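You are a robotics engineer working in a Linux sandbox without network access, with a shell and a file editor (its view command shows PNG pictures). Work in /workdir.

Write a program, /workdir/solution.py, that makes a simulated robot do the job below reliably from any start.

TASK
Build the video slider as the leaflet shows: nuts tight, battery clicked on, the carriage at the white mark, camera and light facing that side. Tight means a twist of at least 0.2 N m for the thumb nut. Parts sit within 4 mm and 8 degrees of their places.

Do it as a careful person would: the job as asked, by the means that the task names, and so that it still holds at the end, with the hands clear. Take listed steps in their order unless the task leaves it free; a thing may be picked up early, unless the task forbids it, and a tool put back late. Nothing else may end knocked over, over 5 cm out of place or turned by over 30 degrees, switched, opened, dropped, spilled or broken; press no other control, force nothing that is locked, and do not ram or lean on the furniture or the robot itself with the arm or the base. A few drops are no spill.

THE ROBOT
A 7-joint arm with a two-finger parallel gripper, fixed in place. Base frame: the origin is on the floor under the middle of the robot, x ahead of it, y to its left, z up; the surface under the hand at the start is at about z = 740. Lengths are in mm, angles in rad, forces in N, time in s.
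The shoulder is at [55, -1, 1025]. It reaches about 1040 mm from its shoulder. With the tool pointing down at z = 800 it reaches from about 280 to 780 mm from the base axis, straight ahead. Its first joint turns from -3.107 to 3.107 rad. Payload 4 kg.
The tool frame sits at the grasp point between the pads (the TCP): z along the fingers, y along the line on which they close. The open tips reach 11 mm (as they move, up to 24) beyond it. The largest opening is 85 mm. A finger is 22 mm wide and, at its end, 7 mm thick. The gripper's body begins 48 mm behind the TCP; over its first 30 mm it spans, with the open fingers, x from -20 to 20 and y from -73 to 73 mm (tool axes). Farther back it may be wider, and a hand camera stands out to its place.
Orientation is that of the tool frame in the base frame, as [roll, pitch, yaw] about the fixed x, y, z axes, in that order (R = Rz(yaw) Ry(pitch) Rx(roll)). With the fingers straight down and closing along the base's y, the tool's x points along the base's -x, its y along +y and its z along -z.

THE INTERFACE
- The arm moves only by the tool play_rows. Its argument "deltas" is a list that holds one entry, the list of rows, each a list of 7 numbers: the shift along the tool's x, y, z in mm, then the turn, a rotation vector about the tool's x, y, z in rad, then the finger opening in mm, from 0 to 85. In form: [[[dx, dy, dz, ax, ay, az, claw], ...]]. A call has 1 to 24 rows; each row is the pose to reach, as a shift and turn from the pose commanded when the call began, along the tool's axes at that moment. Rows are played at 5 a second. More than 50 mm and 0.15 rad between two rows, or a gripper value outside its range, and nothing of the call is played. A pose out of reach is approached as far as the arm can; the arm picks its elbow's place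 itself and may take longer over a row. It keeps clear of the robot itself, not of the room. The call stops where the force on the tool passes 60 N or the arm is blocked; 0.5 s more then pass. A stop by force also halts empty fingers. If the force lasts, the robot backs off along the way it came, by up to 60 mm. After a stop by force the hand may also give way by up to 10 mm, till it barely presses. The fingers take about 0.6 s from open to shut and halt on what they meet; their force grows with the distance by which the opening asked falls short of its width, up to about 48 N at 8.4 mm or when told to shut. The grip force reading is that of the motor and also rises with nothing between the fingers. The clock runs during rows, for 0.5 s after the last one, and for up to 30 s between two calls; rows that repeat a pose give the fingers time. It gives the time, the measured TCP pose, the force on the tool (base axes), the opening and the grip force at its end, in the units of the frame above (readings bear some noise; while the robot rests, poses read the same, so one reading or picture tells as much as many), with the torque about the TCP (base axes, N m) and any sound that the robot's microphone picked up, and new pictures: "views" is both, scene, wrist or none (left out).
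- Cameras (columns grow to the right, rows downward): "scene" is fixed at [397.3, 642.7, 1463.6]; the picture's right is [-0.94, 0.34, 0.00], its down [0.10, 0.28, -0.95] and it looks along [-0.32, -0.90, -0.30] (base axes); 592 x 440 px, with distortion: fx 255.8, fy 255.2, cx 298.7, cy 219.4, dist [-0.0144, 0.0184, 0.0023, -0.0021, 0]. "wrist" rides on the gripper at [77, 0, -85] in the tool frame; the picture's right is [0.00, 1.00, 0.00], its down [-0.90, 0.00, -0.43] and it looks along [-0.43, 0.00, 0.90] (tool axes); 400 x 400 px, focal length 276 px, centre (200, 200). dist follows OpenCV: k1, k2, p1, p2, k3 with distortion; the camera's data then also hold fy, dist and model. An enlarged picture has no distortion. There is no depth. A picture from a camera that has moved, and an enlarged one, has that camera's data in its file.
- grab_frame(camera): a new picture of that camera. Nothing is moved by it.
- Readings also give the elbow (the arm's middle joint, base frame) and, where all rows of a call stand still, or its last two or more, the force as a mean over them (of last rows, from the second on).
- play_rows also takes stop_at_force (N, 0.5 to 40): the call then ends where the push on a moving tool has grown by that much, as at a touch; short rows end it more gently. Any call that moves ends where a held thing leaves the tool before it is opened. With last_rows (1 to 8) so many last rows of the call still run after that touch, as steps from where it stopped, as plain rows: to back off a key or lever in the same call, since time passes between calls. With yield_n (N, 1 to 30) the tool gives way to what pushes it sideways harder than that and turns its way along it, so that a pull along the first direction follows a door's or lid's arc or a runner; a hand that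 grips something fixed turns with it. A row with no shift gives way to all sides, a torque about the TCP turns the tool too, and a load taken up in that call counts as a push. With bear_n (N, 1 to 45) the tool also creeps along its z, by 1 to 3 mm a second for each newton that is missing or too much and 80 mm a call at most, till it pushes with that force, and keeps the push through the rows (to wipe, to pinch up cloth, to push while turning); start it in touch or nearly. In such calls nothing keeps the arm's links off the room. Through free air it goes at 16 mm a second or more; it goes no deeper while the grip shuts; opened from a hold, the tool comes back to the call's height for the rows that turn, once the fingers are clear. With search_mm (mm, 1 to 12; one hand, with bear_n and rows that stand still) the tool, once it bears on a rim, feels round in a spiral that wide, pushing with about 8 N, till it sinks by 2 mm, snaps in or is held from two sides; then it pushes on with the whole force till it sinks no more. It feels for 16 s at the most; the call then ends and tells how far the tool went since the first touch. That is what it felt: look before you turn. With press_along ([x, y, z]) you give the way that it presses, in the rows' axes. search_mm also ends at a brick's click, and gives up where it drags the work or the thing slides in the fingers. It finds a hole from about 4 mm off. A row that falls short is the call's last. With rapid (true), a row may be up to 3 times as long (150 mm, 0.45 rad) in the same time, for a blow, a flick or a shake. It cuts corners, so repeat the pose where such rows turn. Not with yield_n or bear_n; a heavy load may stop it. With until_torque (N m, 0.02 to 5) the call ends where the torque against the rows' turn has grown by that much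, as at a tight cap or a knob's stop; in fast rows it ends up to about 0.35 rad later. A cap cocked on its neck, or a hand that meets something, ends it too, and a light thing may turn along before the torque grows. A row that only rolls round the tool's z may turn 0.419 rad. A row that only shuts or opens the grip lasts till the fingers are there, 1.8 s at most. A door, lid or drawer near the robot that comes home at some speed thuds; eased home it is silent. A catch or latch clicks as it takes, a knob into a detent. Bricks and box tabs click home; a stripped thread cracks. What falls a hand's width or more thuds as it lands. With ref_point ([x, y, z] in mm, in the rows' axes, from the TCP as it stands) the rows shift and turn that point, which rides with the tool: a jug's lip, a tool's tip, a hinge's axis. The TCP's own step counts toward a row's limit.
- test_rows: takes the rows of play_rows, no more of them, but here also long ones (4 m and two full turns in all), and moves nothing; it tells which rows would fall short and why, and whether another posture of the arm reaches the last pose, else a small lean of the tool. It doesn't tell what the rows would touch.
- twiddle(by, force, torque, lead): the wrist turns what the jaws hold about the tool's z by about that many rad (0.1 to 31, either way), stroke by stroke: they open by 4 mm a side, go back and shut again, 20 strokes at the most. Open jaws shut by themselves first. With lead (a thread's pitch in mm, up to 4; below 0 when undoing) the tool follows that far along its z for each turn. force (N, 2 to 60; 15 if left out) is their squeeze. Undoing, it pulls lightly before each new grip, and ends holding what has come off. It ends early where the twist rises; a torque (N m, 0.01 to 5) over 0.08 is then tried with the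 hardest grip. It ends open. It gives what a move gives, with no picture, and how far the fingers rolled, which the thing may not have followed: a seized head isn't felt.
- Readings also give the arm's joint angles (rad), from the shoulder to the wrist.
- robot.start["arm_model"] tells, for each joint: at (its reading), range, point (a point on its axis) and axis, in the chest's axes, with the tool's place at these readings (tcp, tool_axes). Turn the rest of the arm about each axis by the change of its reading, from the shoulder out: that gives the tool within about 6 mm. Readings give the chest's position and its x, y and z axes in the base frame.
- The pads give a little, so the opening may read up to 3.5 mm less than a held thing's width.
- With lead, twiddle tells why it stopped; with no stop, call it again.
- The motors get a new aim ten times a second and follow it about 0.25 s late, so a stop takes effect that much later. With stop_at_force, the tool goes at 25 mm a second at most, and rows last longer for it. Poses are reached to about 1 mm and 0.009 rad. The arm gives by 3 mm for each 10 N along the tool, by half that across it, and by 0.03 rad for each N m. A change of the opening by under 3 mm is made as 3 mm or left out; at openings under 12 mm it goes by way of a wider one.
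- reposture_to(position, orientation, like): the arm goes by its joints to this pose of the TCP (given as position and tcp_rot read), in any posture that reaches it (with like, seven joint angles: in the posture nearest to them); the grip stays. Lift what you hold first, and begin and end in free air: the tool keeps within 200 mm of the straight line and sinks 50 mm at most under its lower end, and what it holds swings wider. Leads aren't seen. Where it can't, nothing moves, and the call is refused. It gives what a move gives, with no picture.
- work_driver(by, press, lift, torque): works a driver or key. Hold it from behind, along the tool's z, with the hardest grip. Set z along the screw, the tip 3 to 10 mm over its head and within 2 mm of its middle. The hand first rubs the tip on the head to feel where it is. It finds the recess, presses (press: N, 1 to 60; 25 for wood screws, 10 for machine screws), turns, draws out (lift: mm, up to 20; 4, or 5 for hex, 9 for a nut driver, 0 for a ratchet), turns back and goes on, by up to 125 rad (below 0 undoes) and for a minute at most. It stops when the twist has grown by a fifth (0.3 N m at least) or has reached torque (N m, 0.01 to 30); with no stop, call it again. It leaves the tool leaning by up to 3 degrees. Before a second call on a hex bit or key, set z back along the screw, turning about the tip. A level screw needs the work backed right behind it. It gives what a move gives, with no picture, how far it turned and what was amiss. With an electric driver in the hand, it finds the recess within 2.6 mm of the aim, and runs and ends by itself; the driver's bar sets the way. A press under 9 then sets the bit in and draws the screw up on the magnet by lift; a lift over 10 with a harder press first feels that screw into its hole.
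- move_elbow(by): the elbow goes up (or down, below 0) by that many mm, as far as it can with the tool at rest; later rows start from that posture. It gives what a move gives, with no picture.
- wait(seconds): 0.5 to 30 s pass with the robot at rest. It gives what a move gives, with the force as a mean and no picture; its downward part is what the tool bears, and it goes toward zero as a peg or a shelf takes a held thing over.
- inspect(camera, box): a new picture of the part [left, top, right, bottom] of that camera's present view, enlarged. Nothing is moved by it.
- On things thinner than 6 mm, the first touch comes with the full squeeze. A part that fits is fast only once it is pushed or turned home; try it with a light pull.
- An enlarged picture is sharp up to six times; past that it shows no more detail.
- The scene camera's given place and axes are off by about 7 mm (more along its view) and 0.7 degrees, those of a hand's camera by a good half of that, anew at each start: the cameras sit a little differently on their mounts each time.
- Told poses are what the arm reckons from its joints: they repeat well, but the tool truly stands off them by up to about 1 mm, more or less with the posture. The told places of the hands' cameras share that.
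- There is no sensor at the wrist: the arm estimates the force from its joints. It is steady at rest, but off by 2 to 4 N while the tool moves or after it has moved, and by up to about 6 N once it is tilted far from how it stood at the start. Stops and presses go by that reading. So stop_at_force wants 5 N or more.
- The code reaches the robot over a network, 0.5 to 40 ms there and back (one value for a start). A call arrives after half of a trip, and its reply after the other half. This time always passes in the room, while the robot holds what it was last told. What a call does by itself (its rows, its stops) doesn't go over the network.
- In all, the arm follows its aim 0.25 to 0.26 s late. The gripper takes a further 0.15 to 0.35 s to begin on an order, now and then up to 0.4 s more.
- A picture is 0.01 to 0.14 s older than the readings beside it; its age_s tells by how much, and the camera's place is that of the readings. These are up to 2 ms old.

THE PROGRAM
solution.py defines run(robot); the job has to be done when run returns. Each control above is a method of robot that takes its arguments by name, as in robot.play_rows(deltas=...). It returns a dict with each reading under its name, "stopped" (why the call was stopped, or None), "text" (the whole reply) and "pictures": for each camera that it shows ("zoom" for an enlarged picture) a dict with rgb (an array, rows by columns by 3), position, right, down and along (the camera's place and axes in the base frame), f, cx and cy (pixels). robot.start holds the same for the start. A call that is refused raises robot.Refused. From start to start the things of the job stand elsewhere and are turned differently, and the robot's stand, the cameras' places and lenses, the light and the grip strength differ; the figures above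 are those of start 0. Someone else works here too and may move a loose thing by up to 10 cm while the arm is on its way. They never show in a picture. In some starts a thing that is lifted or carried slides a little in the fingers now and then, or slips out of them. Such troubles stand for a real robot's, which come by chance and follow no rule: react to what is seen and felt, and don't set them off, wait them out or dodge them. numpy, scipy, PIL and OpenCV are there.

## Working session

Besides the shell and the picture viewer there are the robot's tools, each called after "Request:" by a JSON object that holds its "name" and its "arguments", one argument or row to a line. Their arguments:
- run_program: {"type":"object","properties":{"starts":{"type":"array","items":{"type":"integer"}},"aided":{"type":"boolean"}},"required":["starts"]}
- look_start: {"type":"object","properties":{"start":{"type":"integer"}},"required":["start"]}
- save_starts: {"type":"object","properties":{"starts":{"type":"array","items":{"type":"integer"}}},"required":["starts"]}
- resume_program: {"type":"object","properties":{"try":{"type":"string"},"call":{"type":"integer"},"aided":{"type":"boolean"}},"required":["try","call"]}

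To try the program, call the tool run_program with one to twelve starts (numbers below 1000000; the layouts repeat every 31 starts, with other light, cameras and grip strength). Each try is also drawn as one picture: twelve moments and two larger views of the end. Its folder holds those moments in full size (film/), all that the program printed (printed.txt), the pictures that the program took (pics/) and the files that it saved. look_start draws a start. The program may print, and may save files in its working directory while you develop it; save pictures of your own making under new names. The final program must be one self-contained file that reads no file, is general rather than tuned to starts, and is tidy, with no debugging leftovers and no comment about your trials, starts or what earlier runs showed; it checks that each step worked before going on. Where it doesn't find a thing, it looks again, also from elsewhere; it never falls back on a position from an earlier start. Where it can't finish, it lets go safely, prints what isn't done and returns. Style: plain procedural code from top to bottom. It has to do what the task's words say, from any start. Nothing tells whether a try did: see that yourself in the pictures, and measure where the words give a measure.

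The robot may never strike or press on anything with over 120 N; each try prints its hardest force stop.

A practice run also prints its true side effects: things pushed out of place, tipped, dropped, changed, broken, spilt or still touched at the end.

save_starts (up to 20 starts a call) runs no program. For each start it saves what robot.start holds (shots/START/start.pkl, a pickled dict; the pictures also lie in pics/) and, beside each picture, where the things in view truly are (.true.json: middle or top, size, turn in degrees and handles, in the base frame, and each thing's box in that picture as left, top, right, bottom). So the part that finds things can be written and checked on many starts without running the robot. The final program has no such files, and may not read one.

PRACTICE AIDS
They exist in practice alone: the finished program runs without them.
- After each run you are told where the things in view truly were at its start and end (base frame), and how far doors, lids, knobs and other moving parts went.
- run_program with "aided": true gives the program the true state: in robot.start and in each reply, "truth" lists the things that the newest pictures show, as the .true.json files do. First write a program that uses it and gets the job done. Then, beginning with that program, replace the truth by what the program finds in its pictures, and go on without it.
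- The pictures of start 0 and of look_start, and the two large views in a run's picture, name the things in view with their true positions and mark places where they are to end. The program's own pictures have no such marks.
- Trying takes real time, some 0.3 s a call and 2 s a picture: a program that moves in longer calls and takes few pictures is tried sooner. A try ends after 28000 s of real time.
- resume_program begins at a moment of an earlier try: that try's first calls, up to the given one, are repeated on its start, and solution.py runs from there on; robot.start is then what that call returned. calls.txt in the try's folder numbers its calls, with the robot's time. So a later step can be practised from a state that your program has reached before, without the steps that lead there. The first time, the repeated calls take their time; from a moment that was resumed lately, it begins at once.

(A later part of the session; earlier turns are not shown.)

Request:
{"name": "run_program", "arguments": {
  "starts": [30,302,305,311,318,325,336,337,344,352]
}}

```text
start 30: the program ran to its end; ended at 1875 s after 733 calls; force stops 0; side effects: none; picture: runs/039_start30/film.png
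truly, at the start (base frame, mm): slider base middle [501.0, -470.0, 770.0], turned -133.0 degrees; rod saddle middle [722.0, -257.0, 750.0], turned 46.0 degrees; slider rod middle [374.0, -281.0, 759.0], turned -135.0 degrees; rod clamp middle [618.0, -493.0, 748.0], turned 115.0 degrees; rod saddle middle [617.0, -138.0, 750.0], turned -42.0 degrees; slider rod middle [408.0, -315.0, 759.0], turned -135.0 degrees; rod clamp middle [632.0, -259.0, 748.0], turned -171.0 degrees; carriage middle [416.0, -401.0, 753.0], turned -136.0 degrees; bubble level middle [672.0, -316.0, 748.0], turned 95.0 degrees; camera riser middle [534.0, -266.0, 756.0], turned -53.0 degrees; mini camera middle [324.0, -661.0, 764.0], turned -151.0 degrees; accessory post middle [225.0, -501.0, 780.0], turned -130.0 degrees; accessory post middle [183.0, -551.0, 780.0], turned -130.0 degrees; memory drive middle [155.0, -706.0, 766.0], turned -57.0 degrees; microphone middle [554.0, -529.0, 770.0], turned -66.0 degrees; windscreen middle [307.0, -519.0, 761.0], turned 156.0 degrees
truly, at the end (base frame, mm): slider base middle [501.0, -470.0, 770.0], turned -133.0 degrees; rod saddle middle [393.0, -587.0, 762.0], turned -133.0 degrees; slider rod middle [515.0, -483.0, 772.0], turned 47.0 degrees; rod clamp middle [609.0, -354.0, 780.0], turned -135.0 degrees; rod saddle middle [609.0, -354.0, 762.0], turned 47.0 degrees; slider rod middle [488.0, -459.0, 772.0], turned -133.0 degrees; rod clamp middle [393.0, -587.0, 780.0], turned 45.0 degrees; carriage middle [502.0, -471.0, 787.0], turned -133.0 degrees; bubble level middle [535.0, -435.0, 803.0], turned 88.0 degrees; camera riser middle [502.0, -471.0, 808.0], turned -43.0 degrees; mini camera middle [498.0, -467.0, 840.0], turned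 -133.0 degrees; accessory post middle [557.0, -412.0, 819.0], turned -133.0 degrees; accessory post middle [447.0, -530.0, 819.0], turned -43.0 degrees; microphone middle [557.0, -412.0, 868.0], turned -43.0 degrees; windscreen middle [557.0, -412.0, 889.0], turned -58.0 degrees; cube light middle [444.0, -527.0, 860.0], turned -134.0 degrees
The slider is built.

start 302: the program ran to its end; ended at 1936 s after 763 calls; force stops 0; side effects: none; picture: runs/039_start302/film.png
truly, at the start (base frame, mm): slider base middle [448.0, -392.0, 770.0], turned -135.0 degrees; rod saddle middle [570.0, -122.0, 750.0], turned -171.0 degrees; slider rod middle [294.0, -193.0, 759.0], turned -135.0 degrees; rod clamp middle [573.0, -400.0, 748.0], turned -87.0 degrees; rod saddle middle [478.0, -144.0, 750.0], turned 131.0 degrees; slider rod middle [327.0, -228.0, 759.0], turned -135.0 degrees; rod clamp middle [598.0, -47.0, 748.0], turned 25.0 degrees; carriage middle [401.0, -281.0, 753.0], turned -134.0 degrees; bubble level middle [546.0, 32.0, 748.0], turned -90.0 degrees; camera riser middle [636.0, -206.0, 756.0], turned -172.0 degrees; mini camera middle [275.0, -564.0, 764.0], turned 93.0 degrees; accessory post middle [185.0, -406.0, 780.0], turned -127.0 degrees; accessory post middle [146.0, -458.0, 780.0], turned -127.0 degrees; memory drive middle [106.0, -563.0, 766.0], turned -168.0 degrees; microphone middle [219.0, -638.0, 770.0], turned -124.0 degrees; windscreen middle [499.0, -484.0, 761.0], turned -65.0 degrees
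truly, at the end (base frame, mm): slider base middle [447.0, -392.0, 770.0], turned -135.0 degrees; rod saddle middle [561.0, -280.0, 762.0], turned -135.0 degrees; slider rod middle [461.0, -405.0, 772.0], turned 45.0 degrees; rod clamp middle [335.0, -504.0, 780.0], turned -137.0 degrees; rod saddle middle [335.0, -504.0, 762.0], turned -135.0 degrees; slider rod middle [435.0, -380.0, 772.0], turned -135.0 degrees; rod clamp middle [561.0, -281.0, 780.0], turned -137.0 degrees; carriage middle [448.0, -393.0, 787.0], turned -135.0 degrees; bubble level middle [482.0, -359.0, 803.0], turned 6.0 degrees; camera riser middle [448.0, -393.0, 808.0], turned 135.0 degrees; mini camera middle [444.0, -388.0, 840.0], turned -135.0 degrees; accessory post middle [505.0, -336.0, 819.0], turned -135.0 degrees; accessory post middle [391.0, -449.0, 819.0], turned -45.0 degrees; memory drive middle [415.0, -425.0, 810.0], turned -135.0 degrees; microphone middle [505.0, -336.0, 868.0], turned 45.0 degrees; windscreen middle [505.0, -336.0, 889.0], turned 121.0 degrees
The slider is built.

start 305: the program ran to its end; ended at 1896 s after 777 calls; force stops 0; side effects: none; picture: runs/039_start305/film.png
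truly, at the start (base frame, mm): slider base middle [509.0, -474.0, 770.0], turned -135.0 degrees; rod saddle middle [505.0, -157.0, 750.0], turned 155.0 degrees; slider rod middle [346.0, -310.0, 759.0], turned -135.0 degrees; rod clamp middle [696.0, -258.0, 748.0], turned -120.0 degrees; rod saddle middle [601.0, -167.0, 750.0], turned 147.0 degrees; slider rod middle [314.0, -289.0, 747.0], turned -133.0 degrees; rod clamp middle [561.0, -91.0, 748.0], turned -14.0 degrees; carriage middle [390.0, -437.0, 753.0], turned -129.0 degrees; bubble level middle [693.0, -350.0, 748.0], turned -2.0 degrees; camera riser middle [538.0, -237.0, 756.0], turned 100.0 degrees; mini camera middle [352.0, -711.0, 764.0], turned 21.0 degrees; accessory post middle [262.0, -552.0, 780.0], turned -133.0 degrees; accessory post middle [218.0, -599.0, 780.0], turned -133.0 degrees; memory drive middle [266.0, -800.0, 766.0], turned 158.0 degrees; microphone middle [622.0, -482.0, 770.0], turned 103.0 degrees; windscreen middle [434.0, -671.0, 761.0], turned -114.0 degrees
truly, at the end (base frame, mm): slider base middle [509.0, -474.0, 770.0], turned -135.0 degrees; rod saddle middle [396.0, -586.0, 762.0], turned -135.0 degrees; slider rod middle [522.0, -486.0, 772.0], turned -135.0 degrees; rod clamp middle [622.0, -362.0, 780.0], turned 43.0 degrees; rod saddle middle [622.0, -361.0, 762.0], turned 45.0 degrees; slider rod middle [497.0, -461.0, 772.0], turned 45.0 degrees; rod clamp middle [396.0, -586.0, 780.0], turned -137.0 degrees; carriage middle [509.0, -475.0, 787.0], turned -135.0 degrees; bubble level middle [544.0, -441.0, 803.0], turned -136.0 degrees; camera riser middle [510.0, -475.0, 808.0], turned 45.0 degrees; mini camera middle [506.0, -470.0, 840.0], turned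 -135.0 degrees; accessory post middle [566.0, -418.0, 819.0], turned -135.0 degrees; accessory post middle [452.0, -531.0, 819.0], turned -136.0 degrees; memory drive middle [477.0, -507.0, 810.0], turned -135.0 degrees; microphone middle [566.0, -418.0, 868.0], turned 136.0 degrees; windscreen middle [567.0, -419.0, 889.0], turned -104.0 degrees
The slider is built.

start 311: the program ran to its end; ended at 2010 s after 800 calls; force stops 0; side effects: none; picture: runs/039_start311/film.png
truly, at the start (base frame, mm): slider base middle [451.0, 414.0, 770.0], turned 133.0 degrees; rod saddle middle [205.0, 437.0, 750.0], turned 29.0 degrees; slider rod middle [268.0, 234.0, 759.0], turned -45.0 degrees; rod clamp middle [163.0, 511.0, 748.0], turned 131.0 degrees; rod saddle middle [106.0, 397.0, 750.0], turned -91.0 degrees; slider rod middle [302.0, 268.0, 759.0], turned -45.0 degrees; rod clamp middle [290.0, 603.0, 748.0], turned -142.0 degrees; carriage middle [404.0, 287.0, 753.0], turned -37.0 degrees; bubble level middle [411.0, 664.0, 748.0], turned -105.0 degrees; camera riser middle [307.0, 441.0, 756.0], turned -54.0 degrees; mini camera middle [607.0, 203.0, 764.0], turned 163.0 degrees; accessory post middle [543.0, 80.0, 780.0], turned -54.0 degrees; accessory post middle [582.0, 27.0, 780.0], turned -54.0 degrees; memory drive middle [623.0, -18.0, 766.0], turned 151.0 degrees; microphone middle [761.0, 191.0, 770.0], turned -135.0 degrees; windscreen middle [727.0, 112.0, 761.0], turned -81.0 degrees
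truly, at the end (base frame, mm): slider base middle [451.0, 414.0, 770.0], turned 133.0 degrees; slider rod middle [438.0, 403.0, 772.0], turned -47.0 degrees; rod clamp middle [342.0, 530.0, 780.0], turned 131.0 degrees; rod saddle middle [560.0, 298.0, 762.0], turned 133.0 degrees; slider rod middle [464.0, 427.0, 772.0], turned -47.0 degrees; rod clamp middle [560.0, 299.0, 780.0], turned -49.0 degrees; carriage middle [451.0, 416.0, 787.0], turned 133.0 degrees; mini camera middle [456.0, 421.0, 840.0], turned 134.0 degrees; accessory post middle [506.0, 358.0, 819.0], turned 133.0 degrees; memory drive middle [419.0, 450.0, 810.0], turned -46.0 degrees; microphone middle [506.0, 358.0, 868.0], turned -137.0 degrees; windscreen middle [506.0, 358.0, 889.0], turned 120.0 degrees; cube light middle [398.0, 477.0, 860.0], turned 134.0 degrees; colour filter middle [406.0, 485.0, 870.0], turned -45.0 degrees; thumb nut middle [343.0, 531.0, 796.0], turned -149.0 degrees; camera battery middle [451.0, 416.0, 869.0], turned -46.0 degrees
Trouble: the clamp is no longer where it was.
The slider is built.

start 318: the program ran to its end; ended at 1856 s after 765 calls; force stops 0; side effects: none; picture: runs/039_start318/film.png
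truly, at the start (base frame, mm): slider base middle [474.0, -509.0, 770.0], turned -135.0 degrees; rod saddle middle [537.0, -292.0, 750.0], turned -132.0 degrees; slider rod middle [339.0, -299.0, 759.0], turned -134.0 degrees; rod clamp middle [477.0, -216.0, 748.0], turned 132.0 degrees; rod saddle middle [553.0, -148.0, 750.0], turned -179.0 degrees; slider rod middle [513.0, -566.0, 747.0], turned -133.0 degrees; rod clamp middle [609.0, -211.0, 748.0], turned -129.0 degrees; carriage middle [431.0, -400.0, 753.0], turned 53.0 degrees; bubble level middle [606.0, -308.0, 748.0], turned -129.0 degrees; camera riser middle [798.0, -473.0, 756.0], turned 116.0 degrees; mini camera middle [308.0, -696.0, 764.0], turned -169.0 degrees; accessory post middle [181.0, -573.0, 780.0], turned -139.0 degrees; accessory post middle [132.0, -616.0, 780.0], turned -139.0 degrees; memory drive middle [38.0, -627.0, 766.0], turned -87.0 degrees; microphone middle [272.0, -611.0, 770.0], turned -111.0 degrees; windscreen middle [177.0, -833.0, 761.0], turned -164.0 degrees
truly, at the end (base frame, mm): slider base middle [474.0, -509.0, 770.0], turned -135.0 degrees; rod saddle middle [361.0, -621.0, 762.0], turned 45.0 degrees; slider rod middle [487.0, -522.0, 772.0], turned 45.0 degrees; rod clamp middle [362.0, -622.0, 780.0], turned 43.0 degrees; rod saddle middle [587.0, -396.0, 762.0], turned -135.0 degrees; slider rod middle [462.0, -496.0, 772.0], turned 45.0 degrees; rod clamp middle [587.0, -397.0, 780.0], turned 43.0 degrees; carriage middle [474.0, -510.0, 787.0], turned -135.0 degrees; bubble level middle [509.0, -476.0, 803.0], turned -50.0 degrees; mini camera middle [470.0, -506.0, 840.0], turned -135.0 degrees; accessory post middle [531.0, -454.0, 819.0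], turned -135.0 degrees; accessory post middle [418.0, -567.0, 819.0], turned -46.0 degrees; memory drive middle [442.0, -543.0, 810.0], turned -134.0 degrees; microphone middle [531.0, -454.0, 868.0], turned 45.0 degrees; windscreen middle [531.0, -453.0, 889.0], turned -131.0 degrees; cube light middle [415.0, -564.0, 860.0], turned -136.0 degrees
The slider is built.

start 325: the program ran to its end; ended at 2006 s after 836 calls; force stops 0; side effects: none; picture: runs/039_start325/film.png
truly, at the start (base frame, mm): slider base middle [418.0, -500.0, 770.0], turned -134.0 degrees; rod saddle middle [436.0, -308.0, 750.0], turned -75.0 degrees; slider rod middle [206.0, -352.0, 759.0], turned -135.0 degrees; rod clamp middle [523.0, -213.0, 748.0], turned 171.0 degrees; rod saddle middle [592.0, -262.0, 750.0], turned 129.0 degrees; slider rod middle [240.0, -386.0, 759.0], turned -135.0 degrees; rod clamp middle [443.0, -138.0, 748.0], turned 68.0 degrees; carriage middle [337.0, -448.0, 753.0], turned -137.0 degrees; bubble level middle [419.0, -198.0, 748.0], turned 80.0 degrees; camera riser middle [433.0, -633.0, 756.0], turned 103.0 degrees; mini camera middle [224.0, -684.0, 764.0], turned -148.0 degrees; accessory post middle [110.0, -584.0, 780.0], turned -136.0 degrees; accessory post middle [63.0, -629.0, 780.0], turned -136.0 degrees; memory drive middle [223.0, -770.0, 766.0], turned 92.0 degrees; microphone middle [373.0, -709.0, 770.0], turned -143.0 degrees; windscreen middle [224.0, -570.0, 761.0], turned -90.0 degrees
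truly, at the end (base frame, mm): slider base middle [418.0, -500.0, 770.0], turned -134.0 degrees; rod saddle middle [528.0, -385.0, 762.0], turned -134.0 degrees; slider rod middle [405.0, -488.0, 772.0], turned 46.0 degrees; rod clamp middle [309.0, -616.0, 780.0], turned 45.0 degrees; rod saddle middle [308.0, -616.0, 762.0], turned -134.0 degrees; slider rod middle [432.0, -513.0, 772.0], turned 46.0 degrees; rod clamp middle [528.0, -385.0, 780.0], turned 45.0 degrees; carriage middle [418.0, -501.0, 787.0], turned -133.0 degrees; bubble level middle [451.0, -466.0, 803.0], turned 77.0 degrees; mini camera middle [415.0, -496.0, 840.0], turned -134.0 degrees; accessory post middle [474.0, -443.0, 819.0], turned 137.0 degrees; accessory post middle [363.0, -559.0, 819.0], turned -134.0 degrees; memory drive middle [387.0, -534.0, 810.0], turned -133.0 degrees; microphone middle [474.0, -443.0, 868.0], turned -133.0 degrees; windscreen middle [474.0, -443.0, 889.0], turned 46.0 degrees; cube light middle [361.0, -556.0, 860.0], turned -134.0 degrees
Trouble: the nut is no longer where it was.
The slider is built.

start 336: the program ran to its end; ended at 2017 s after 828 calls; force stops 0; side effects: none; picture: runs/039_start336/film.png
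truly, at the start (base frame, mm): slider base middle [509.0, -474.0, 770.0], turned -135.0 degrees; rod saddle middle [505.0, -157.0, 750.0], turned 155.0 degrees; slider rod middle [346.0, -310.0, 759.0], turned -135.0 degrees; rod clamp middle [696.0, -258.0, 748.0], turned -120.0 degrees; rod saddle middle [601.0, -167.0, 750.0], turned 147.0 degrees; slider rod middle [314.0, -289.0, 747.0], turned -133.0 degrees; rod clamp middle [561.0, -91.0, 748.0], turned -14.0 degrees; carriage middle [390.0, -437.0, 753.0], turned -129.0 degrees; bubble level middle [693.0, -350.0, 748.0], turned -2.0 degrees; camera riser middle [538.0, -237.0, 756.0], turned 100.0 degrees; mini camera middle [352.0, -711.0, 764.0], turned 21.0 degrees; accessory post middle [262.0, -552.0, 780.0], turned -133.0 degrees; accessory post middle [218.0, -599.0, 780.0], turned -133.0 degrees; memory drive middle [266.0, -800.0, 766.0], turned 158.0 degrees; microphone middle [622.0, -482.0, 770.0], turned 103.0 degrees; windscreen middle [434.0, -671.0, 761.0], turned -114.0 degrees
truly, at the end (base frame, mm): slider base middle [509.0, -474.0, 770.0], turned -135.0 degrees; rod saddle middle [397.0, -587.0, 762.0], turned -135.0 degrees; slider rod middle [523.0, -487.0, 772.0], turned 45.0 degrees; rod clamp middle [622.0, -362.0, 780.0], turned -137.0 degrees; rod saddle middle [622.0, -362.0, 762.0], turned -135.0 degrees; slider rod middle [497.0, -461.0, 772.0], turned -135.0 degrees; rod clamp middle [397.0, -586.0, 780.0], turned -137.0 degrees; carriage middle [509.0, -475.0, 787.0], turned -135.0 degrees; bubble level middle [543.0, -441.0, 803.0], turned -147.0 degrees; camera riser middle [510.0, -475.0, 808.0], turned -135.0 degrees; mini camera middle [505.0, -470.0, 840.0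], turned -134.0 degrees; accessory post middle [566.0, -418.0, 819.0], turned 135.0 degrees; accessory post middle [453.0, -532.0, 819.0], turned -45.0 degrees; memory drive middle [477.0, -507.0, 810.0], turned -135.0 degrees; microphone middle [566.0, -419.0, 868.0], turned 135.0 degrees; windscreen middle [566.0, -419.0, 889.0], turned -109.0 degrees
Trouble: a move was stopped (stopped in row 4: the held thing left the tool; the commanded pose is now the measured one).
Trouble: a move was stopped (stopped in row 4: the held thing left the tool; the commanded pose is now the measured one).
The slider is built.

start 337: the program ran to its end; ended at 2060 s after 806 calls; force stops 0; side effects: none; picture: runs/039_start337/film.png
truly, at the start (base frame, mm): slider base middle [544.0, -368.0, 770.0], turned -135.0 degrees; rod saddle middle [694.0, -106.0, 750.0], turned 62.0 degrees; slider rod middle [381.0, -192.0, 759.0], turned -131.0 degrees; rod clamp middle [891.0, -297.0, 748.0], turned 84.0 degrees; rod saddle middle [589.0, -93.0, 750.0], turned 148.0 degrees; slider rod middle [530.0, -480.0, 747.0], turned 47.0 degrees; rod clamp middle [637.0, 4.0, 748.0], turned 56.0 degrees; carriage middle [480.0, -286.0, 753.0], turned -132.0 degrees; bubble level middle [711.0, -321.0, 748.0], turned 31.0 degrees; camera riser middle [652.0, -157.0, 756.0], turned 115.0 degrees; mini camera middle [365.0, -395.0, 764.0], turned 111.0 degrees; accessory post middle [257.0, -401.0, 780.0], turned -124.0 degrees; accessory post middle [221.0, -455.0, 780.0], turned -124.0 degrees; memory drive middle [350.0, -553.0, 766.0], turned -84.0 degrees; microphone middle [159.0, -570.0, 770.0], turned -24.0 degrees; windscreen middle [104.0, -471.0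, 761.0], turned 179.0 degrees
truly, at the end (base frame, mm): slider base middle [544.0, -368.0, 770.0], turned -135.0 degrees; rod saddle middle [657.0, -256.0, 762.0], turned 45.0 degrees; slider rod middle [533.0, -354.0, 772.0], turned -135.0 degrees; rod clamp middle [658.0, -255.0, 780.0], turned 44.0 degrees; rod saddle middle [432.0, -480.0, 762.0], turned 45.0 degrees; slider rod middle [557.0, -381.0, 772.0], turned -135.0 degrees; rod clamp middle [432.0, -480.0, 780.0], turned -137.0 degrees; carriage middle [545.0, -368.0, 787.0], turned -135.0 degrees; bubble level middle [580.0, -335.0, 803.0], turned -94.0 degrees; camera riser middle [545.0, -368.0, 808.0], turned -135.0 degrees; mini camera middle [541.0, -364.0, 840.0], turned -135.0 degrees; accessory post middle [602.0, -312.0, 819.0], turned 135.0 degrees; accessory post middle [489.0, -425.0, 819.0], turned 45.0 degrees; memory drive middle [513.0, -401.0, 810.0], turned 45.0 degrees; microphone middle [602.0, -312.0, 868.0], turned 45.0 degrees; windscreen middle [602.0, -312.0, 889.0], turned -98.0 degrees
The slider is built.

start 344: the program ran to its end; ended at 1999 s after 785 calls; force stops 0; side effects: none; picture: runs/039_start344/film.png
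truly, at the start (base frame, mm): slider base middle [450.0, -388.0, 770.0], turned -136.0 degrees; rod saddle middle [485.0, -75.0, 750.0], turned -159.0 degrees; slider rod middle [297.0, -160.0, 747.0], turned -133.0 degrees; rod clamp middle [747.0, -147.0, 748.0], turned 41.0 degrees; rod saddle middle [595.0, -192.0, 750.0], turned 67.0 degrees; slider rod middle [347.0, -244.0, 759.0], turned -132.0 degrees; rod clamp middle [621.0, -110.0, 748.0], turned -133.0 degrees; carriage middle [402.0, -296.0, 753.0], turned -135.0 degrees; bubble level middle [516.0, -152.0, 748.0], turned -52.0 degrees; camera riser middle [550.0, 32.0, 756.0], turned 143.0 degrees; mini camera middle [251.0, -571.0, 764.0], turned -149.0 degrees; accessory post middle [144.0, -459.0, 780.0], turned -146.0 degrees; accessory post middle [90.0, -495.0, 780.0], turned -146.0 degrees; memory drive middle [410.0, -563.0, 766.0], turned -162.0 degrees; microphone middle [205.0, -628.0, 770.0], turned -114.0 degrees; windscreen middle [392.0, -634.0, 761.0], turned -174.0 degrees
truly, at the end (base frame, mm): slider base middle [450.0, -388.0, 770.0], turned -136.0 degrees; slider rod middle [463.0, -401.0, 772.0], turned -136.0 degrees; rod clamp middle [337.0, -499.0, 780.0], turned 42.0 degrees; rod saddle middle [564.0, -277.0, 762.0], turned 44.0 degrees; slider rod middle [438.0, -375.0, 772.0], turned 44.0 degrees; rod clamp middle [565.0, -278.0, 780.0], turned -137.0 degrees; carriage middle [451.0, -388.0, 787.0], turned -136.0 degrees; bubble level middle [486.0, -354.0, 803.0], turned 68.0 degrees; camera riser middle [452.0, -388.0, 808.0], turned 44.0 degrees; mini camera middle [448.0, -384.0, 840.0], turned -136.0 degrees; accessory post middle [509.0, -332.0, 819.0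], turned -136.0 degrees; memory drive middle [419.0, -420.0, 810.0], turned 44.0 degrees; microphone middle [509.0, -332.0, 868.0], turned 44.0 degrees; windscreen middle [509.0, -332.0, 889.0], turned -101.0 degrees; cube light middle [392.0, -440.0, 860.0], turned -136.0 degrees; colour filter middle [384.0, -432.0, 870.0], turned 44.0 degrees
The slider is built.

start 352: the program ran to its end; ended at 2216 s after 932 calls; force stops 0; side effects: none; picture: runs/039_start352/film.png
truly, at the start (base frame, mm): slider base middle [491.0, -436.0, 770.0], turned -135.0 degrees; rod saddle middle [500.0, -145.0, 750.0], turned 156.0 degrees; slider rod middle [312.0, -299.0, 759.0], turned -135.0 degrees; rod clamp middle [591.0, -200.0, 748.0], turned -148.0 degrees; rod saddle middle [490.0, -304.0, 750.0], turned 86.0 degrees; slider rod middle [346.0, -333.0, 759.0], turned -135.0 degrees; rod clamp middle [597.0, -109.0, 748.0], turned 27.0 degrees; carriage middle [371.0, -413.0, 753.0], turned -136.0 degrees; bubble level middle [604.0, -486.0, 748.0], turned 73.0 degrees; camera riser middle [521.0, -58.0, 756.0], turned -96.0 degrees; mini camera middle [308.0, -643.0, 764.0], turned -110.0 degrees; accessory post middle [189.0, -502.0, 780.0], turned -143.0 degrees; accessory post middle [137.0, -541.0, 780.0], turned -143.0 degrees; memory drive middle [344.0, -730.0, 766.0], turned 32.0 degrees; microphone middle [59.0, -570.0, 770.0], turned -180.0 degrees; windscreen middle [407.0, -753.0, 761.0], turned -153.0 degrees
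truly, at the end (base frame, mm): slider base middle [491.0, -435.0, 770.0], turned -135.0 degrees; rod saddle middle [379.0, -547.0, 762.0], turned 44.0 degrees; slider rod middle [479.0, -423.0, 772.0], turned -135.0 degrees; rod clamp middle [604.0, -323.0, 780.0], turned -137.0 degrees; slider rod middle [504.0, -448.0, 772.0], turned -135.0 degrees; rod clamp middle [378.0, -548.0, 780.0], turned 44.0 degrees; carriage middle [528.0, -400.0, 787.0], turned -135.0 degrees; bubble level middle [562.0, -366.0, 803.0], turned 3.0 degrees; camera riser middle [528.0, -400.0, 808.0], turned 45.0 degrees; mini camera middle [523.0, -405.0, 840.0], turned -45.0 degrees; accessory post middle [585.0, -344.0, 819.0], turned 135.0 degrees; accessory post middle [471.0, -456.0, 819.0], turned 45.0 degrees; memory drive middle [495.0, -432.0, 810.0], turned 45.0 degrees; microphone middle [585.0, -344.0, 868.0], turned -45.0 degrees; windscreen middle [585.0, -344.0, 889.0], turned 145.0 degrees; cube light middle [469.0, -453.0, 860.0], turned -135.0 degrees
Trouble: a move was stopped (stopped in row 19: the held thing left the tool; the commanded pose is now the measured one).
Trouble: the carriage cannot be found.
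Trouble: the carriage cannot be found.
Not done: carriage at the white mark.
```

View /workdir/runs/039_start352/film.png

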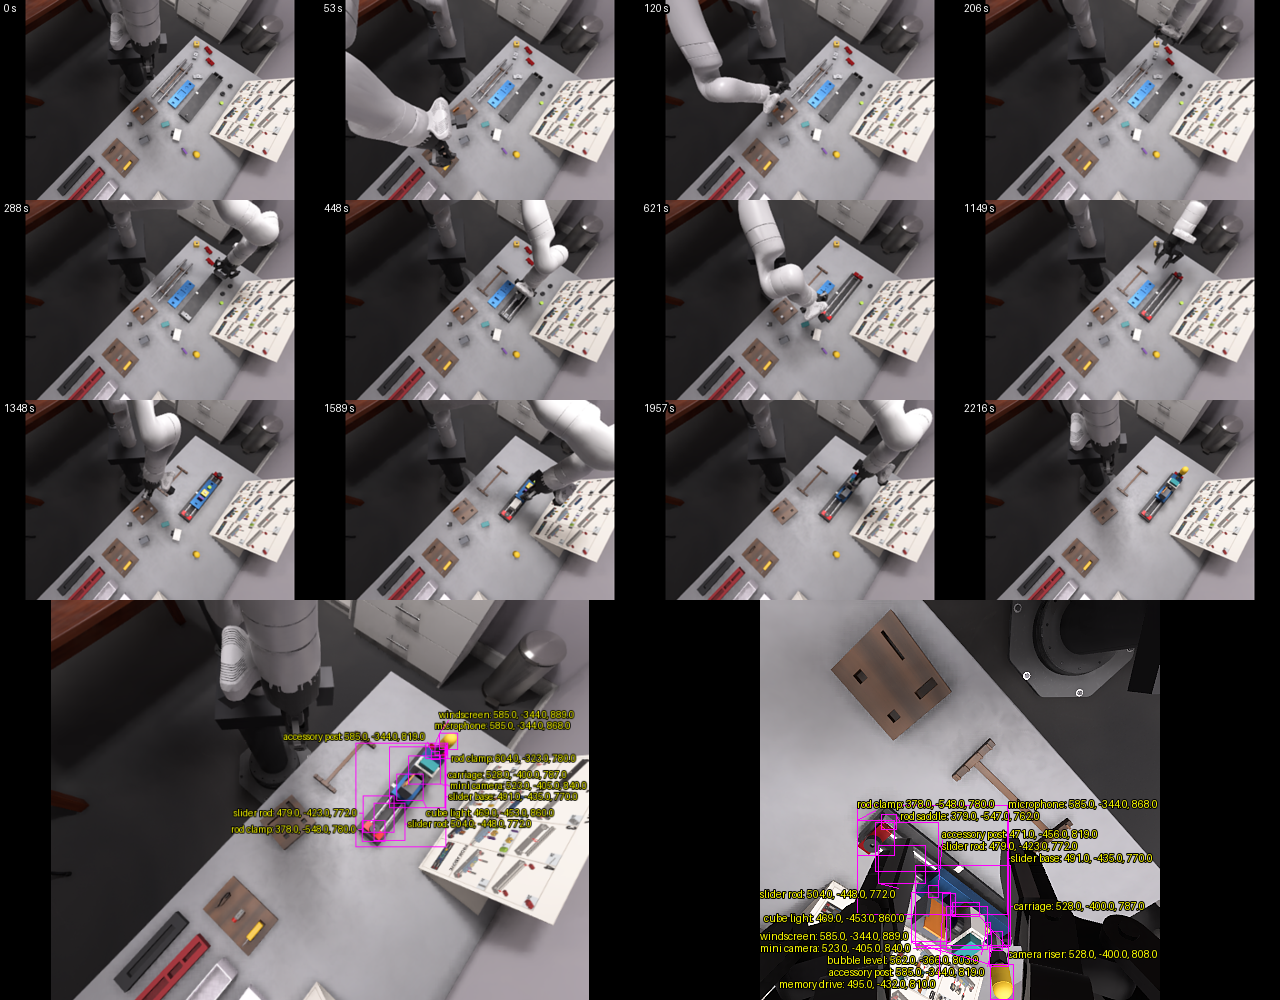

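```bash
cd /workdir && ls runs/039_start352 && cat runs/039_start352/printed.txt && ls runs/039_start352/pics | wc -l && head -5 runs/039_start352/calls.txt && cat dev/raw.py && cat src/70_job.py
```

```text
calls.txt
film
film.png
pics
printed.txt
solution.py
Trouble: a move was stopped (stopped in row 19: the held thing left the tool; the commanded pose is now the measured one).
Trouble: the carriage cannot be found.
Trouble: the carriage cannot be found.
Not done: carriage at the white mark.
668
1 2.1 s play_rows
2 2.1 s grab_frame
3 5.8 s play_rows
4 5.8 s inspect
5 10.3 s play_rows
import sys,glob,cv2,numpy as np,re
# raw.py RUN:START call_from call_to [cols] [scale] [stride]: the pictures taken between two calls
a=sys.argv[1].split(':'); run=glob.glob(f'/workdir/runs/{int(a[0]):03d}_'+('start'+a[1] if a[1:] else '*'))[0]
calls=[int(l.split()[0].strip('.:')) for l in open(run+'/calls.txt') if re.search('grab_frame|inspect',l)]
fs=sorted((f for f in glob.glob(run+'/pics/*.png') if '/000_' not in f),key=lambda f:int(f.split('/')[-1].split('_')[0]))
cols=int(sys.argv[4]) if sys.argv[4:] else 3; sc=float(sys.argv[5]) if sys.argv[5:] else 1; st=int(sys.argv[6]) if sys.argv[6:] else 1
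ims=[]
for c,f in [(c,f) for c,f in zip(calls,fs) if int(sys.argv[2])<=c<=int(sys.argv[3])][::st]:
    im=cv2.resize(cv2.imread(f),(int(400*sc),)*2,interpolation=cv2.INTER_AREA); cv2.putText(im,str(c),(2,12),0,.45,(0,255,255),1); ims.append(im)
while len(ims)%cols: ims.append(ims[0]*0)
cv2.imwrite('/workdir/tmp/a.png',np.vstack([np.hstack(ims[i:i+cols]) for i in range(0,len(ims),cols)]))


# ---------------------------------------------------------------- finishing touches

TIGHT = 0.2
THREAD = 6.5  # how far a nut runs down its stud
CARRIAGE_ENDS = [grip(15, Y, 58.8, (8, 4, 0), x=86 * s) for s in SIDES]


def far_stud(base):
    """By how much the farther stud is too far off for the upright tool, and its place."""
    studs = [apply(base.T, np.array([s * STUD_X, 0, 47])) for s in SIDES]
    return max(((posture(tool_pose(p + 30 * Z, (0, 0, 0), 0)).stretch - FULL_STRETCH + 19, p) for p in studs), key=first)


def draw_in(base):
    """Slides the far end of the base a little nearer, by its stud, if the nut could not be turned there."""
    if far_stud(base)[0] < 0:
        return
    locate(base)
    excess, stud = far_stud(base)
    out = bearing(azimuth(stud))
    pinch = tool_pose(stud, (0.15 + excess / 250) * np.cross(out, Z), 0) @ pose(-tip_of(6) * Z)
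    set_claw(24)
    travel(moved(pinch, 25 * Z))
    if not glide(pinch, stop_at_force=9)['stopped']:
        set_claw(0)
        glide(moved(pinch, -max(excess + 5, 0) * out), 20, stop_at_force=25)
        set_claw(24)
    glide(moved(state.aim, 25 * Z))
    locate(base)


def twist_after(angle):
    """Turns the tool clockwise, and reads the twist against it."""
    return play([state.aim @ pose(turn=angle * Z)] * 3)['torque'][2]


def reach_round(nut):
    """Puts the open fingers round a nut on its stud, with room for the wrist to turn."""
    set_claw(40)
    travel(tool_pose(nut.T[:3, 3] + (4.5 + tip_of(26)) * Z, (0, 0, 0), 1.5))


def tighten(nut):
    """Runs a nut down its stud, then turns it on in small steps until the twist is well over what is asked."""
    for _ in range(3):
        reach_round(nut)
        set_claw(22)
        glide(moved(state.aim, -1.2 * Z))
        for _ in range(5):
            reply = note(state.robot.twiddle(by=16, lead=1.0, torque=0.35))
            state.aim, state.claw = state.tool, state.opening
            log('twiddle', reply['fingers rolled'], reply['stopped'], state.tool[:3, 3] - nut.T[:3, 3])
            if reply['stopped']:
                break
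        if not in_seat(nut, moved(nut.seat, -THREAD * Z)):
            continue
        reach_round(nut)
        free = np.mean([twist_after(0.1) for _ in range(4)])
        set_claw(0)
        twists = [0.0]
        while len(twists) < 6 or len(twists) < 14 and np.mean(twists[-2:]) < 1.9 * TIGHT:
            twists.append(twist_after(0.12) - free)
        log('twists', free, twists)
        set_claw(40)
        glide(moved(state.aim, 25 * Z), 50, 0)
        if np.sort(twists)[-2] > 1.3 * TIGHT:
            return
    raise Trouble('the nut does not get tight')


def click_on(battery):
    """Presses on the battery with the shut finger tips, harder and harder until it clicks.

    Its two faces look the same, so one that has tumbled and will not click is taken to be upside down.
    """
    if state.clicked:
        return
    top = apply(battery.T, battery.body.high[2] * Z)
    touch = min(touching(top, yaw_of(battery.T) + np.array([0, np.pi])), key=first)[1]
    set_claw(0)
    travel(moved(touch, 15 * Z))
    for depth in np.arange(2, 42, 2.5):
        force = glide(moved(touch, -depth * Z), 20)['wrist_force']
        log('press', depth, force, state.tool[2, 3] - touch[2, 3])
        if state.clicked or norm(force) > 50:
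            break
    glide(moved(touch, 15 * Z), 30)
    if not state.clicked:
        if battery.fell:
            battery.alike, battery.T = spins(2), righted(battery.kind, battery.T) @ battery.kind.alike[-1]
        battery.host = None
        raise Trouble('the battery does not click')


def drag(direction, length):
    """Moves what the fingers grip in small steps, until the readings show that it has gone that far."""
    start = state.tool
    for _ in range(int(length) + 8):
        stopped = glide(moved(state.aim, direction), 8, 2, stop_at_force=20)['stopped']
        log('drag', (state.tool - start)[:3, 3] @ direction)
        if stopped or (state.tool - start)[:3, 3] @ direction > length - 0.7:
            return


def centre(carriage):
    """Slides the carriage back to the white mark, by one of its ends, if the work on it has shifted it."""
    locate(carriage.host)
    for tries_left in (2, 1, 0):
        locate(carriage)
        offset = (inv(carriage.host.T) @ carriage.T)[0, 3]
        log('centre', offset)
        way = plan_grip(carriage, grips=CARRIAGE_ENDS) if abs(offset) > 1.8 and tries_left else None
        if not way:
            break
        grasp(carriage, way)
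        drag(-np.sign(offset) * bearing(yaw_of(carriage.T)), abs(offset))
        ungrasp(way)
    if abs(offset) > 3.5:
        raise Trouble('the carriage is off the white mark')


# ---------------------------------------------------------------- the job

def step(name, host, place, entry, finish=None):
    """A part, what it goes onto, its seat there, how far over the seat they first meet, and what makes it fast."""
    return SimpleNamespace(name=name, host=host, seat=pose(place), entry=entry, finish=finish)


STEPS = {
    'right saddle': step('saddle', 'base', (STUD_X, 0, 12.3), 48.2),
    'left saddle': step('saddle', 'base', (-STUD_X, 0, 12.3), 48.2),
    'back rod': step('rod', 'base', (0, ROD_Y, 32.6), 13),
    'front rod': step('rod', 'base', (0, -ROD_Y, 32.6), 13),
    'right clamp': step('clamp', 'base', (STUD_X, 0, 33.8), 26.7),
    'left clamp': step('clamp', 'base', (-STUD_X, 0, 33.8), 26.7),
    'right nut': step('nut', 'base', (STUD_X, 0, 49.2 + THREAD), 4.8, tighten),
    'left nut': step('nut', 'base', (-STUD_X, 0, 49.2 + THREAD), 4.8, tighten),
    'carriage': step('carriage', 'base', (0, 0, 34.3), 6),
    'level': step('level', 'carriage', (-48, 0, 21.2), 4.2),
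    'riser': step('riser', 'carriage', (0, 0, 17.9), 7.5),
    'drive': step('drive', 'carriage', (46, 0, 10), 15.4),
    'left post': step('post', 'carriage', (-80, 0, 9.9), 15.5),
    'right post': step('post', 'carriage', (80, 0, 9.9), 15.5),
    'camera': step('camera', 'riser', (0, 0, 24.4), 7.6),
    'light': step('light', 'right post', (0, 0, 54.1), 15.9),
    'microphone': step('microphone', 'left post', (0, 0, 54.3), 15.7),
    'battery': step('battery', 'camera', (0, 0, 44.5), 3, click_on),
    'filter': step('filter', 'light', (0, -15.2, 4), 39.8),
    'windscreen': step('windscreen', 'microphone', (0, 0, 29.6), 30.2),
}


def in_seat(part, seat):
    """Looks from two sides, and in doubt from two more, whether a part sits in that seat of its host.

    A long part needs more proof, since one of its ends alone gives half of it.
    """
    host, pictures, sure = part.host, [], 0.68 if part.body.radius > LONG else 0.5
    for turn in (0, 1.2):
        pictures += close_views(part, host.T @ seat, turn=turn)
        H = fit_around(host.body, host.T, pictures, (1, 1, 0.1, 1e-4, 1e-4, 1e-4), blockers_of(host))
        if quality(host.body, H, pictures, blockers_of(host)) > SURE:
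            shift(host, H)
        elif turn:
            locate(host)
        wanted, others = host.T @ seat, blockers_of(part)
        T = fit_around(part.body, wanted, pictures, (3, 3, 3, 0.02, 0.02, 0.05), others, 1.5)
        found, error = quality(part.body, T, pictures, others), inv(wanted) @ T
        log_fit('seated', part, found, T, pictures, others, error[:3, 3], (turn_of(error) * 1000).round())
        if found > sure and norm(apply(error, part.body.middle) - part.body.middle) < 2.6 and norm(turn_of(error)) < 0.1:
            part.T = fit(part.body, wanted, pictures, (2, 2, 0.2, 0.001, 0.001, 0.03), others)
            return True
    return False


def build_in(part, job):
    host = state.built[job.host]
    if part.host is None:
        if part.name == 'saddle':
            draw_in(host)
        if part.name == 'carriage':
            locate(host)
        make_way(part, host.T @ job.seat)
        target = fetch(part, [host.T @ job.seat @ S for S in part.alike], job.entry + 10)
        state.clicked = False
        set_in(host, job.seat, inv(host.T @ job.seat) @ target, job.entry)
        part.host, part.seat = host, job.seat
        if not in_seat(part, job.seat):
            part.host, part.fell = None, True
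            raise Trouble(f'the {part.name} does not sit in its place')
    if job.finish:
        job.finish(part)


def put_back(part):
    """Lowers the held part to where it came from or, if the hand cannot get there, onto what is under it."""
    try:
        glide(within_reach(moved(state.aim, 20 * Z)), 40, 0)
        travel(within_reach(over(part.T, part.depth + 20)))
        look_at_hold()
        if lower(part.T, max(part.depth - 3, 8)):
            return
    except (Trouble, state.robot.Refused):
        check_grip()
    glide(moved(state.aim, (BENCH - lowest(part.body, state.tool @ state.hold)) * Z), 25, stop_at_force=8)


def free_hand():
    """After trouble: puts down what the hand still holds, or notes where it fell."""
    part = state.held
    if not part:
        return
    play([state.aim] * 3)
    if gripping():
        put_back(part)
        let_go()
    else:
        part.T, part.fell, state.held = state.tool @ state.hold, True, None
        part.T = moved(part.T, (BENCH - lowest(part.body, part.T)) * Z)


def insist(action, *arguments, tries=8):
    """Tries an action until it works; tells whether it did."""
    for attempt in range(tries):
        state.attempt = attempt
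        try:
            free_hand()
            action(*arguments)
            return True
        except (Trouble, state.robot.Refused) as trouble:
            print(f'Trouble: {trouble}.')
            log('TROUBLE', trouble)
    return False


def begin(robot):
    start = robot.start
    chest = np.array(start['chest position']), np.array(start['chest axes'])
    vars(state).update(robot=robot, lens=start['pictures']['wrist'], mount=NOMINAL_MOUNT, camera_gaps=[],
                       cast=np.ones(3, np.float32), things=[], built={}, held=None, hold=None, claw=85.0, clicked=False,
                       shoulder=chest[0] + np.array([*start['arm_model']['point'][0][:2], 0]) @ chest[1])
    note(start)
    state.aim = state.home = state.tool
    log_begin()


def build():
    """Goes through the steps of the leaflet. Gives what is left undone."""
    if not insist(survey, tries=2):
        return list(STEPS)
    state.built['base'] = named('base')[0]
    for number, (title, job) in enumerate(STEPS.items()):
        log_mark(title)
        part = min((t for t in named(job.name) if t.host is None), key=lambda t: t.T is None)
        if not insist(build_in, part, job):
            return list(STEPS)[number:]
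        state.built[title] = part
    log_mark('centre')
    return [] if insist(centre, state.built['carriage'], tries=2) else ['carriage at the white mark']


def run(robot):
    begin(robot)
    undone = build()
    log_mark('end')
    insist(travel, state.home)
    print('Not done: ' + ', '.join(undone) + '.' if undone else 'The slider is built.')
```

```bash
cd /workdir && awk '{ if ($2>1100 && $2<1650) print }' runs/039_start352/calls.txt | awk 'NR%12==1' && python3 dev/raw.py 39:352 380 640 8 0.45 2
```

```text
372 1101.1 s play_rows
384 1118.0 s play_rows
396 1144.7 s play_rows
408 1172.4 s play_rows
420 1194.9 s play_rows
432 1218.1 s play_rows
444 1238.8 s inspect
456 1266.7 s inspect
468 1289.7 s play_rows
480 1314.4 s inspect
492 1333.2 s play_rows
504 1359.2 s inspect
516 1380.8 s play_rows
528 1406.6 s play_rows
540 1428.0 s play_rows
552 1451.3 s play_rows
564 1474.8 s inspect
576 1513.3 s inspect
588 1613.6 s inspect
600 1632.1 s inspect
```

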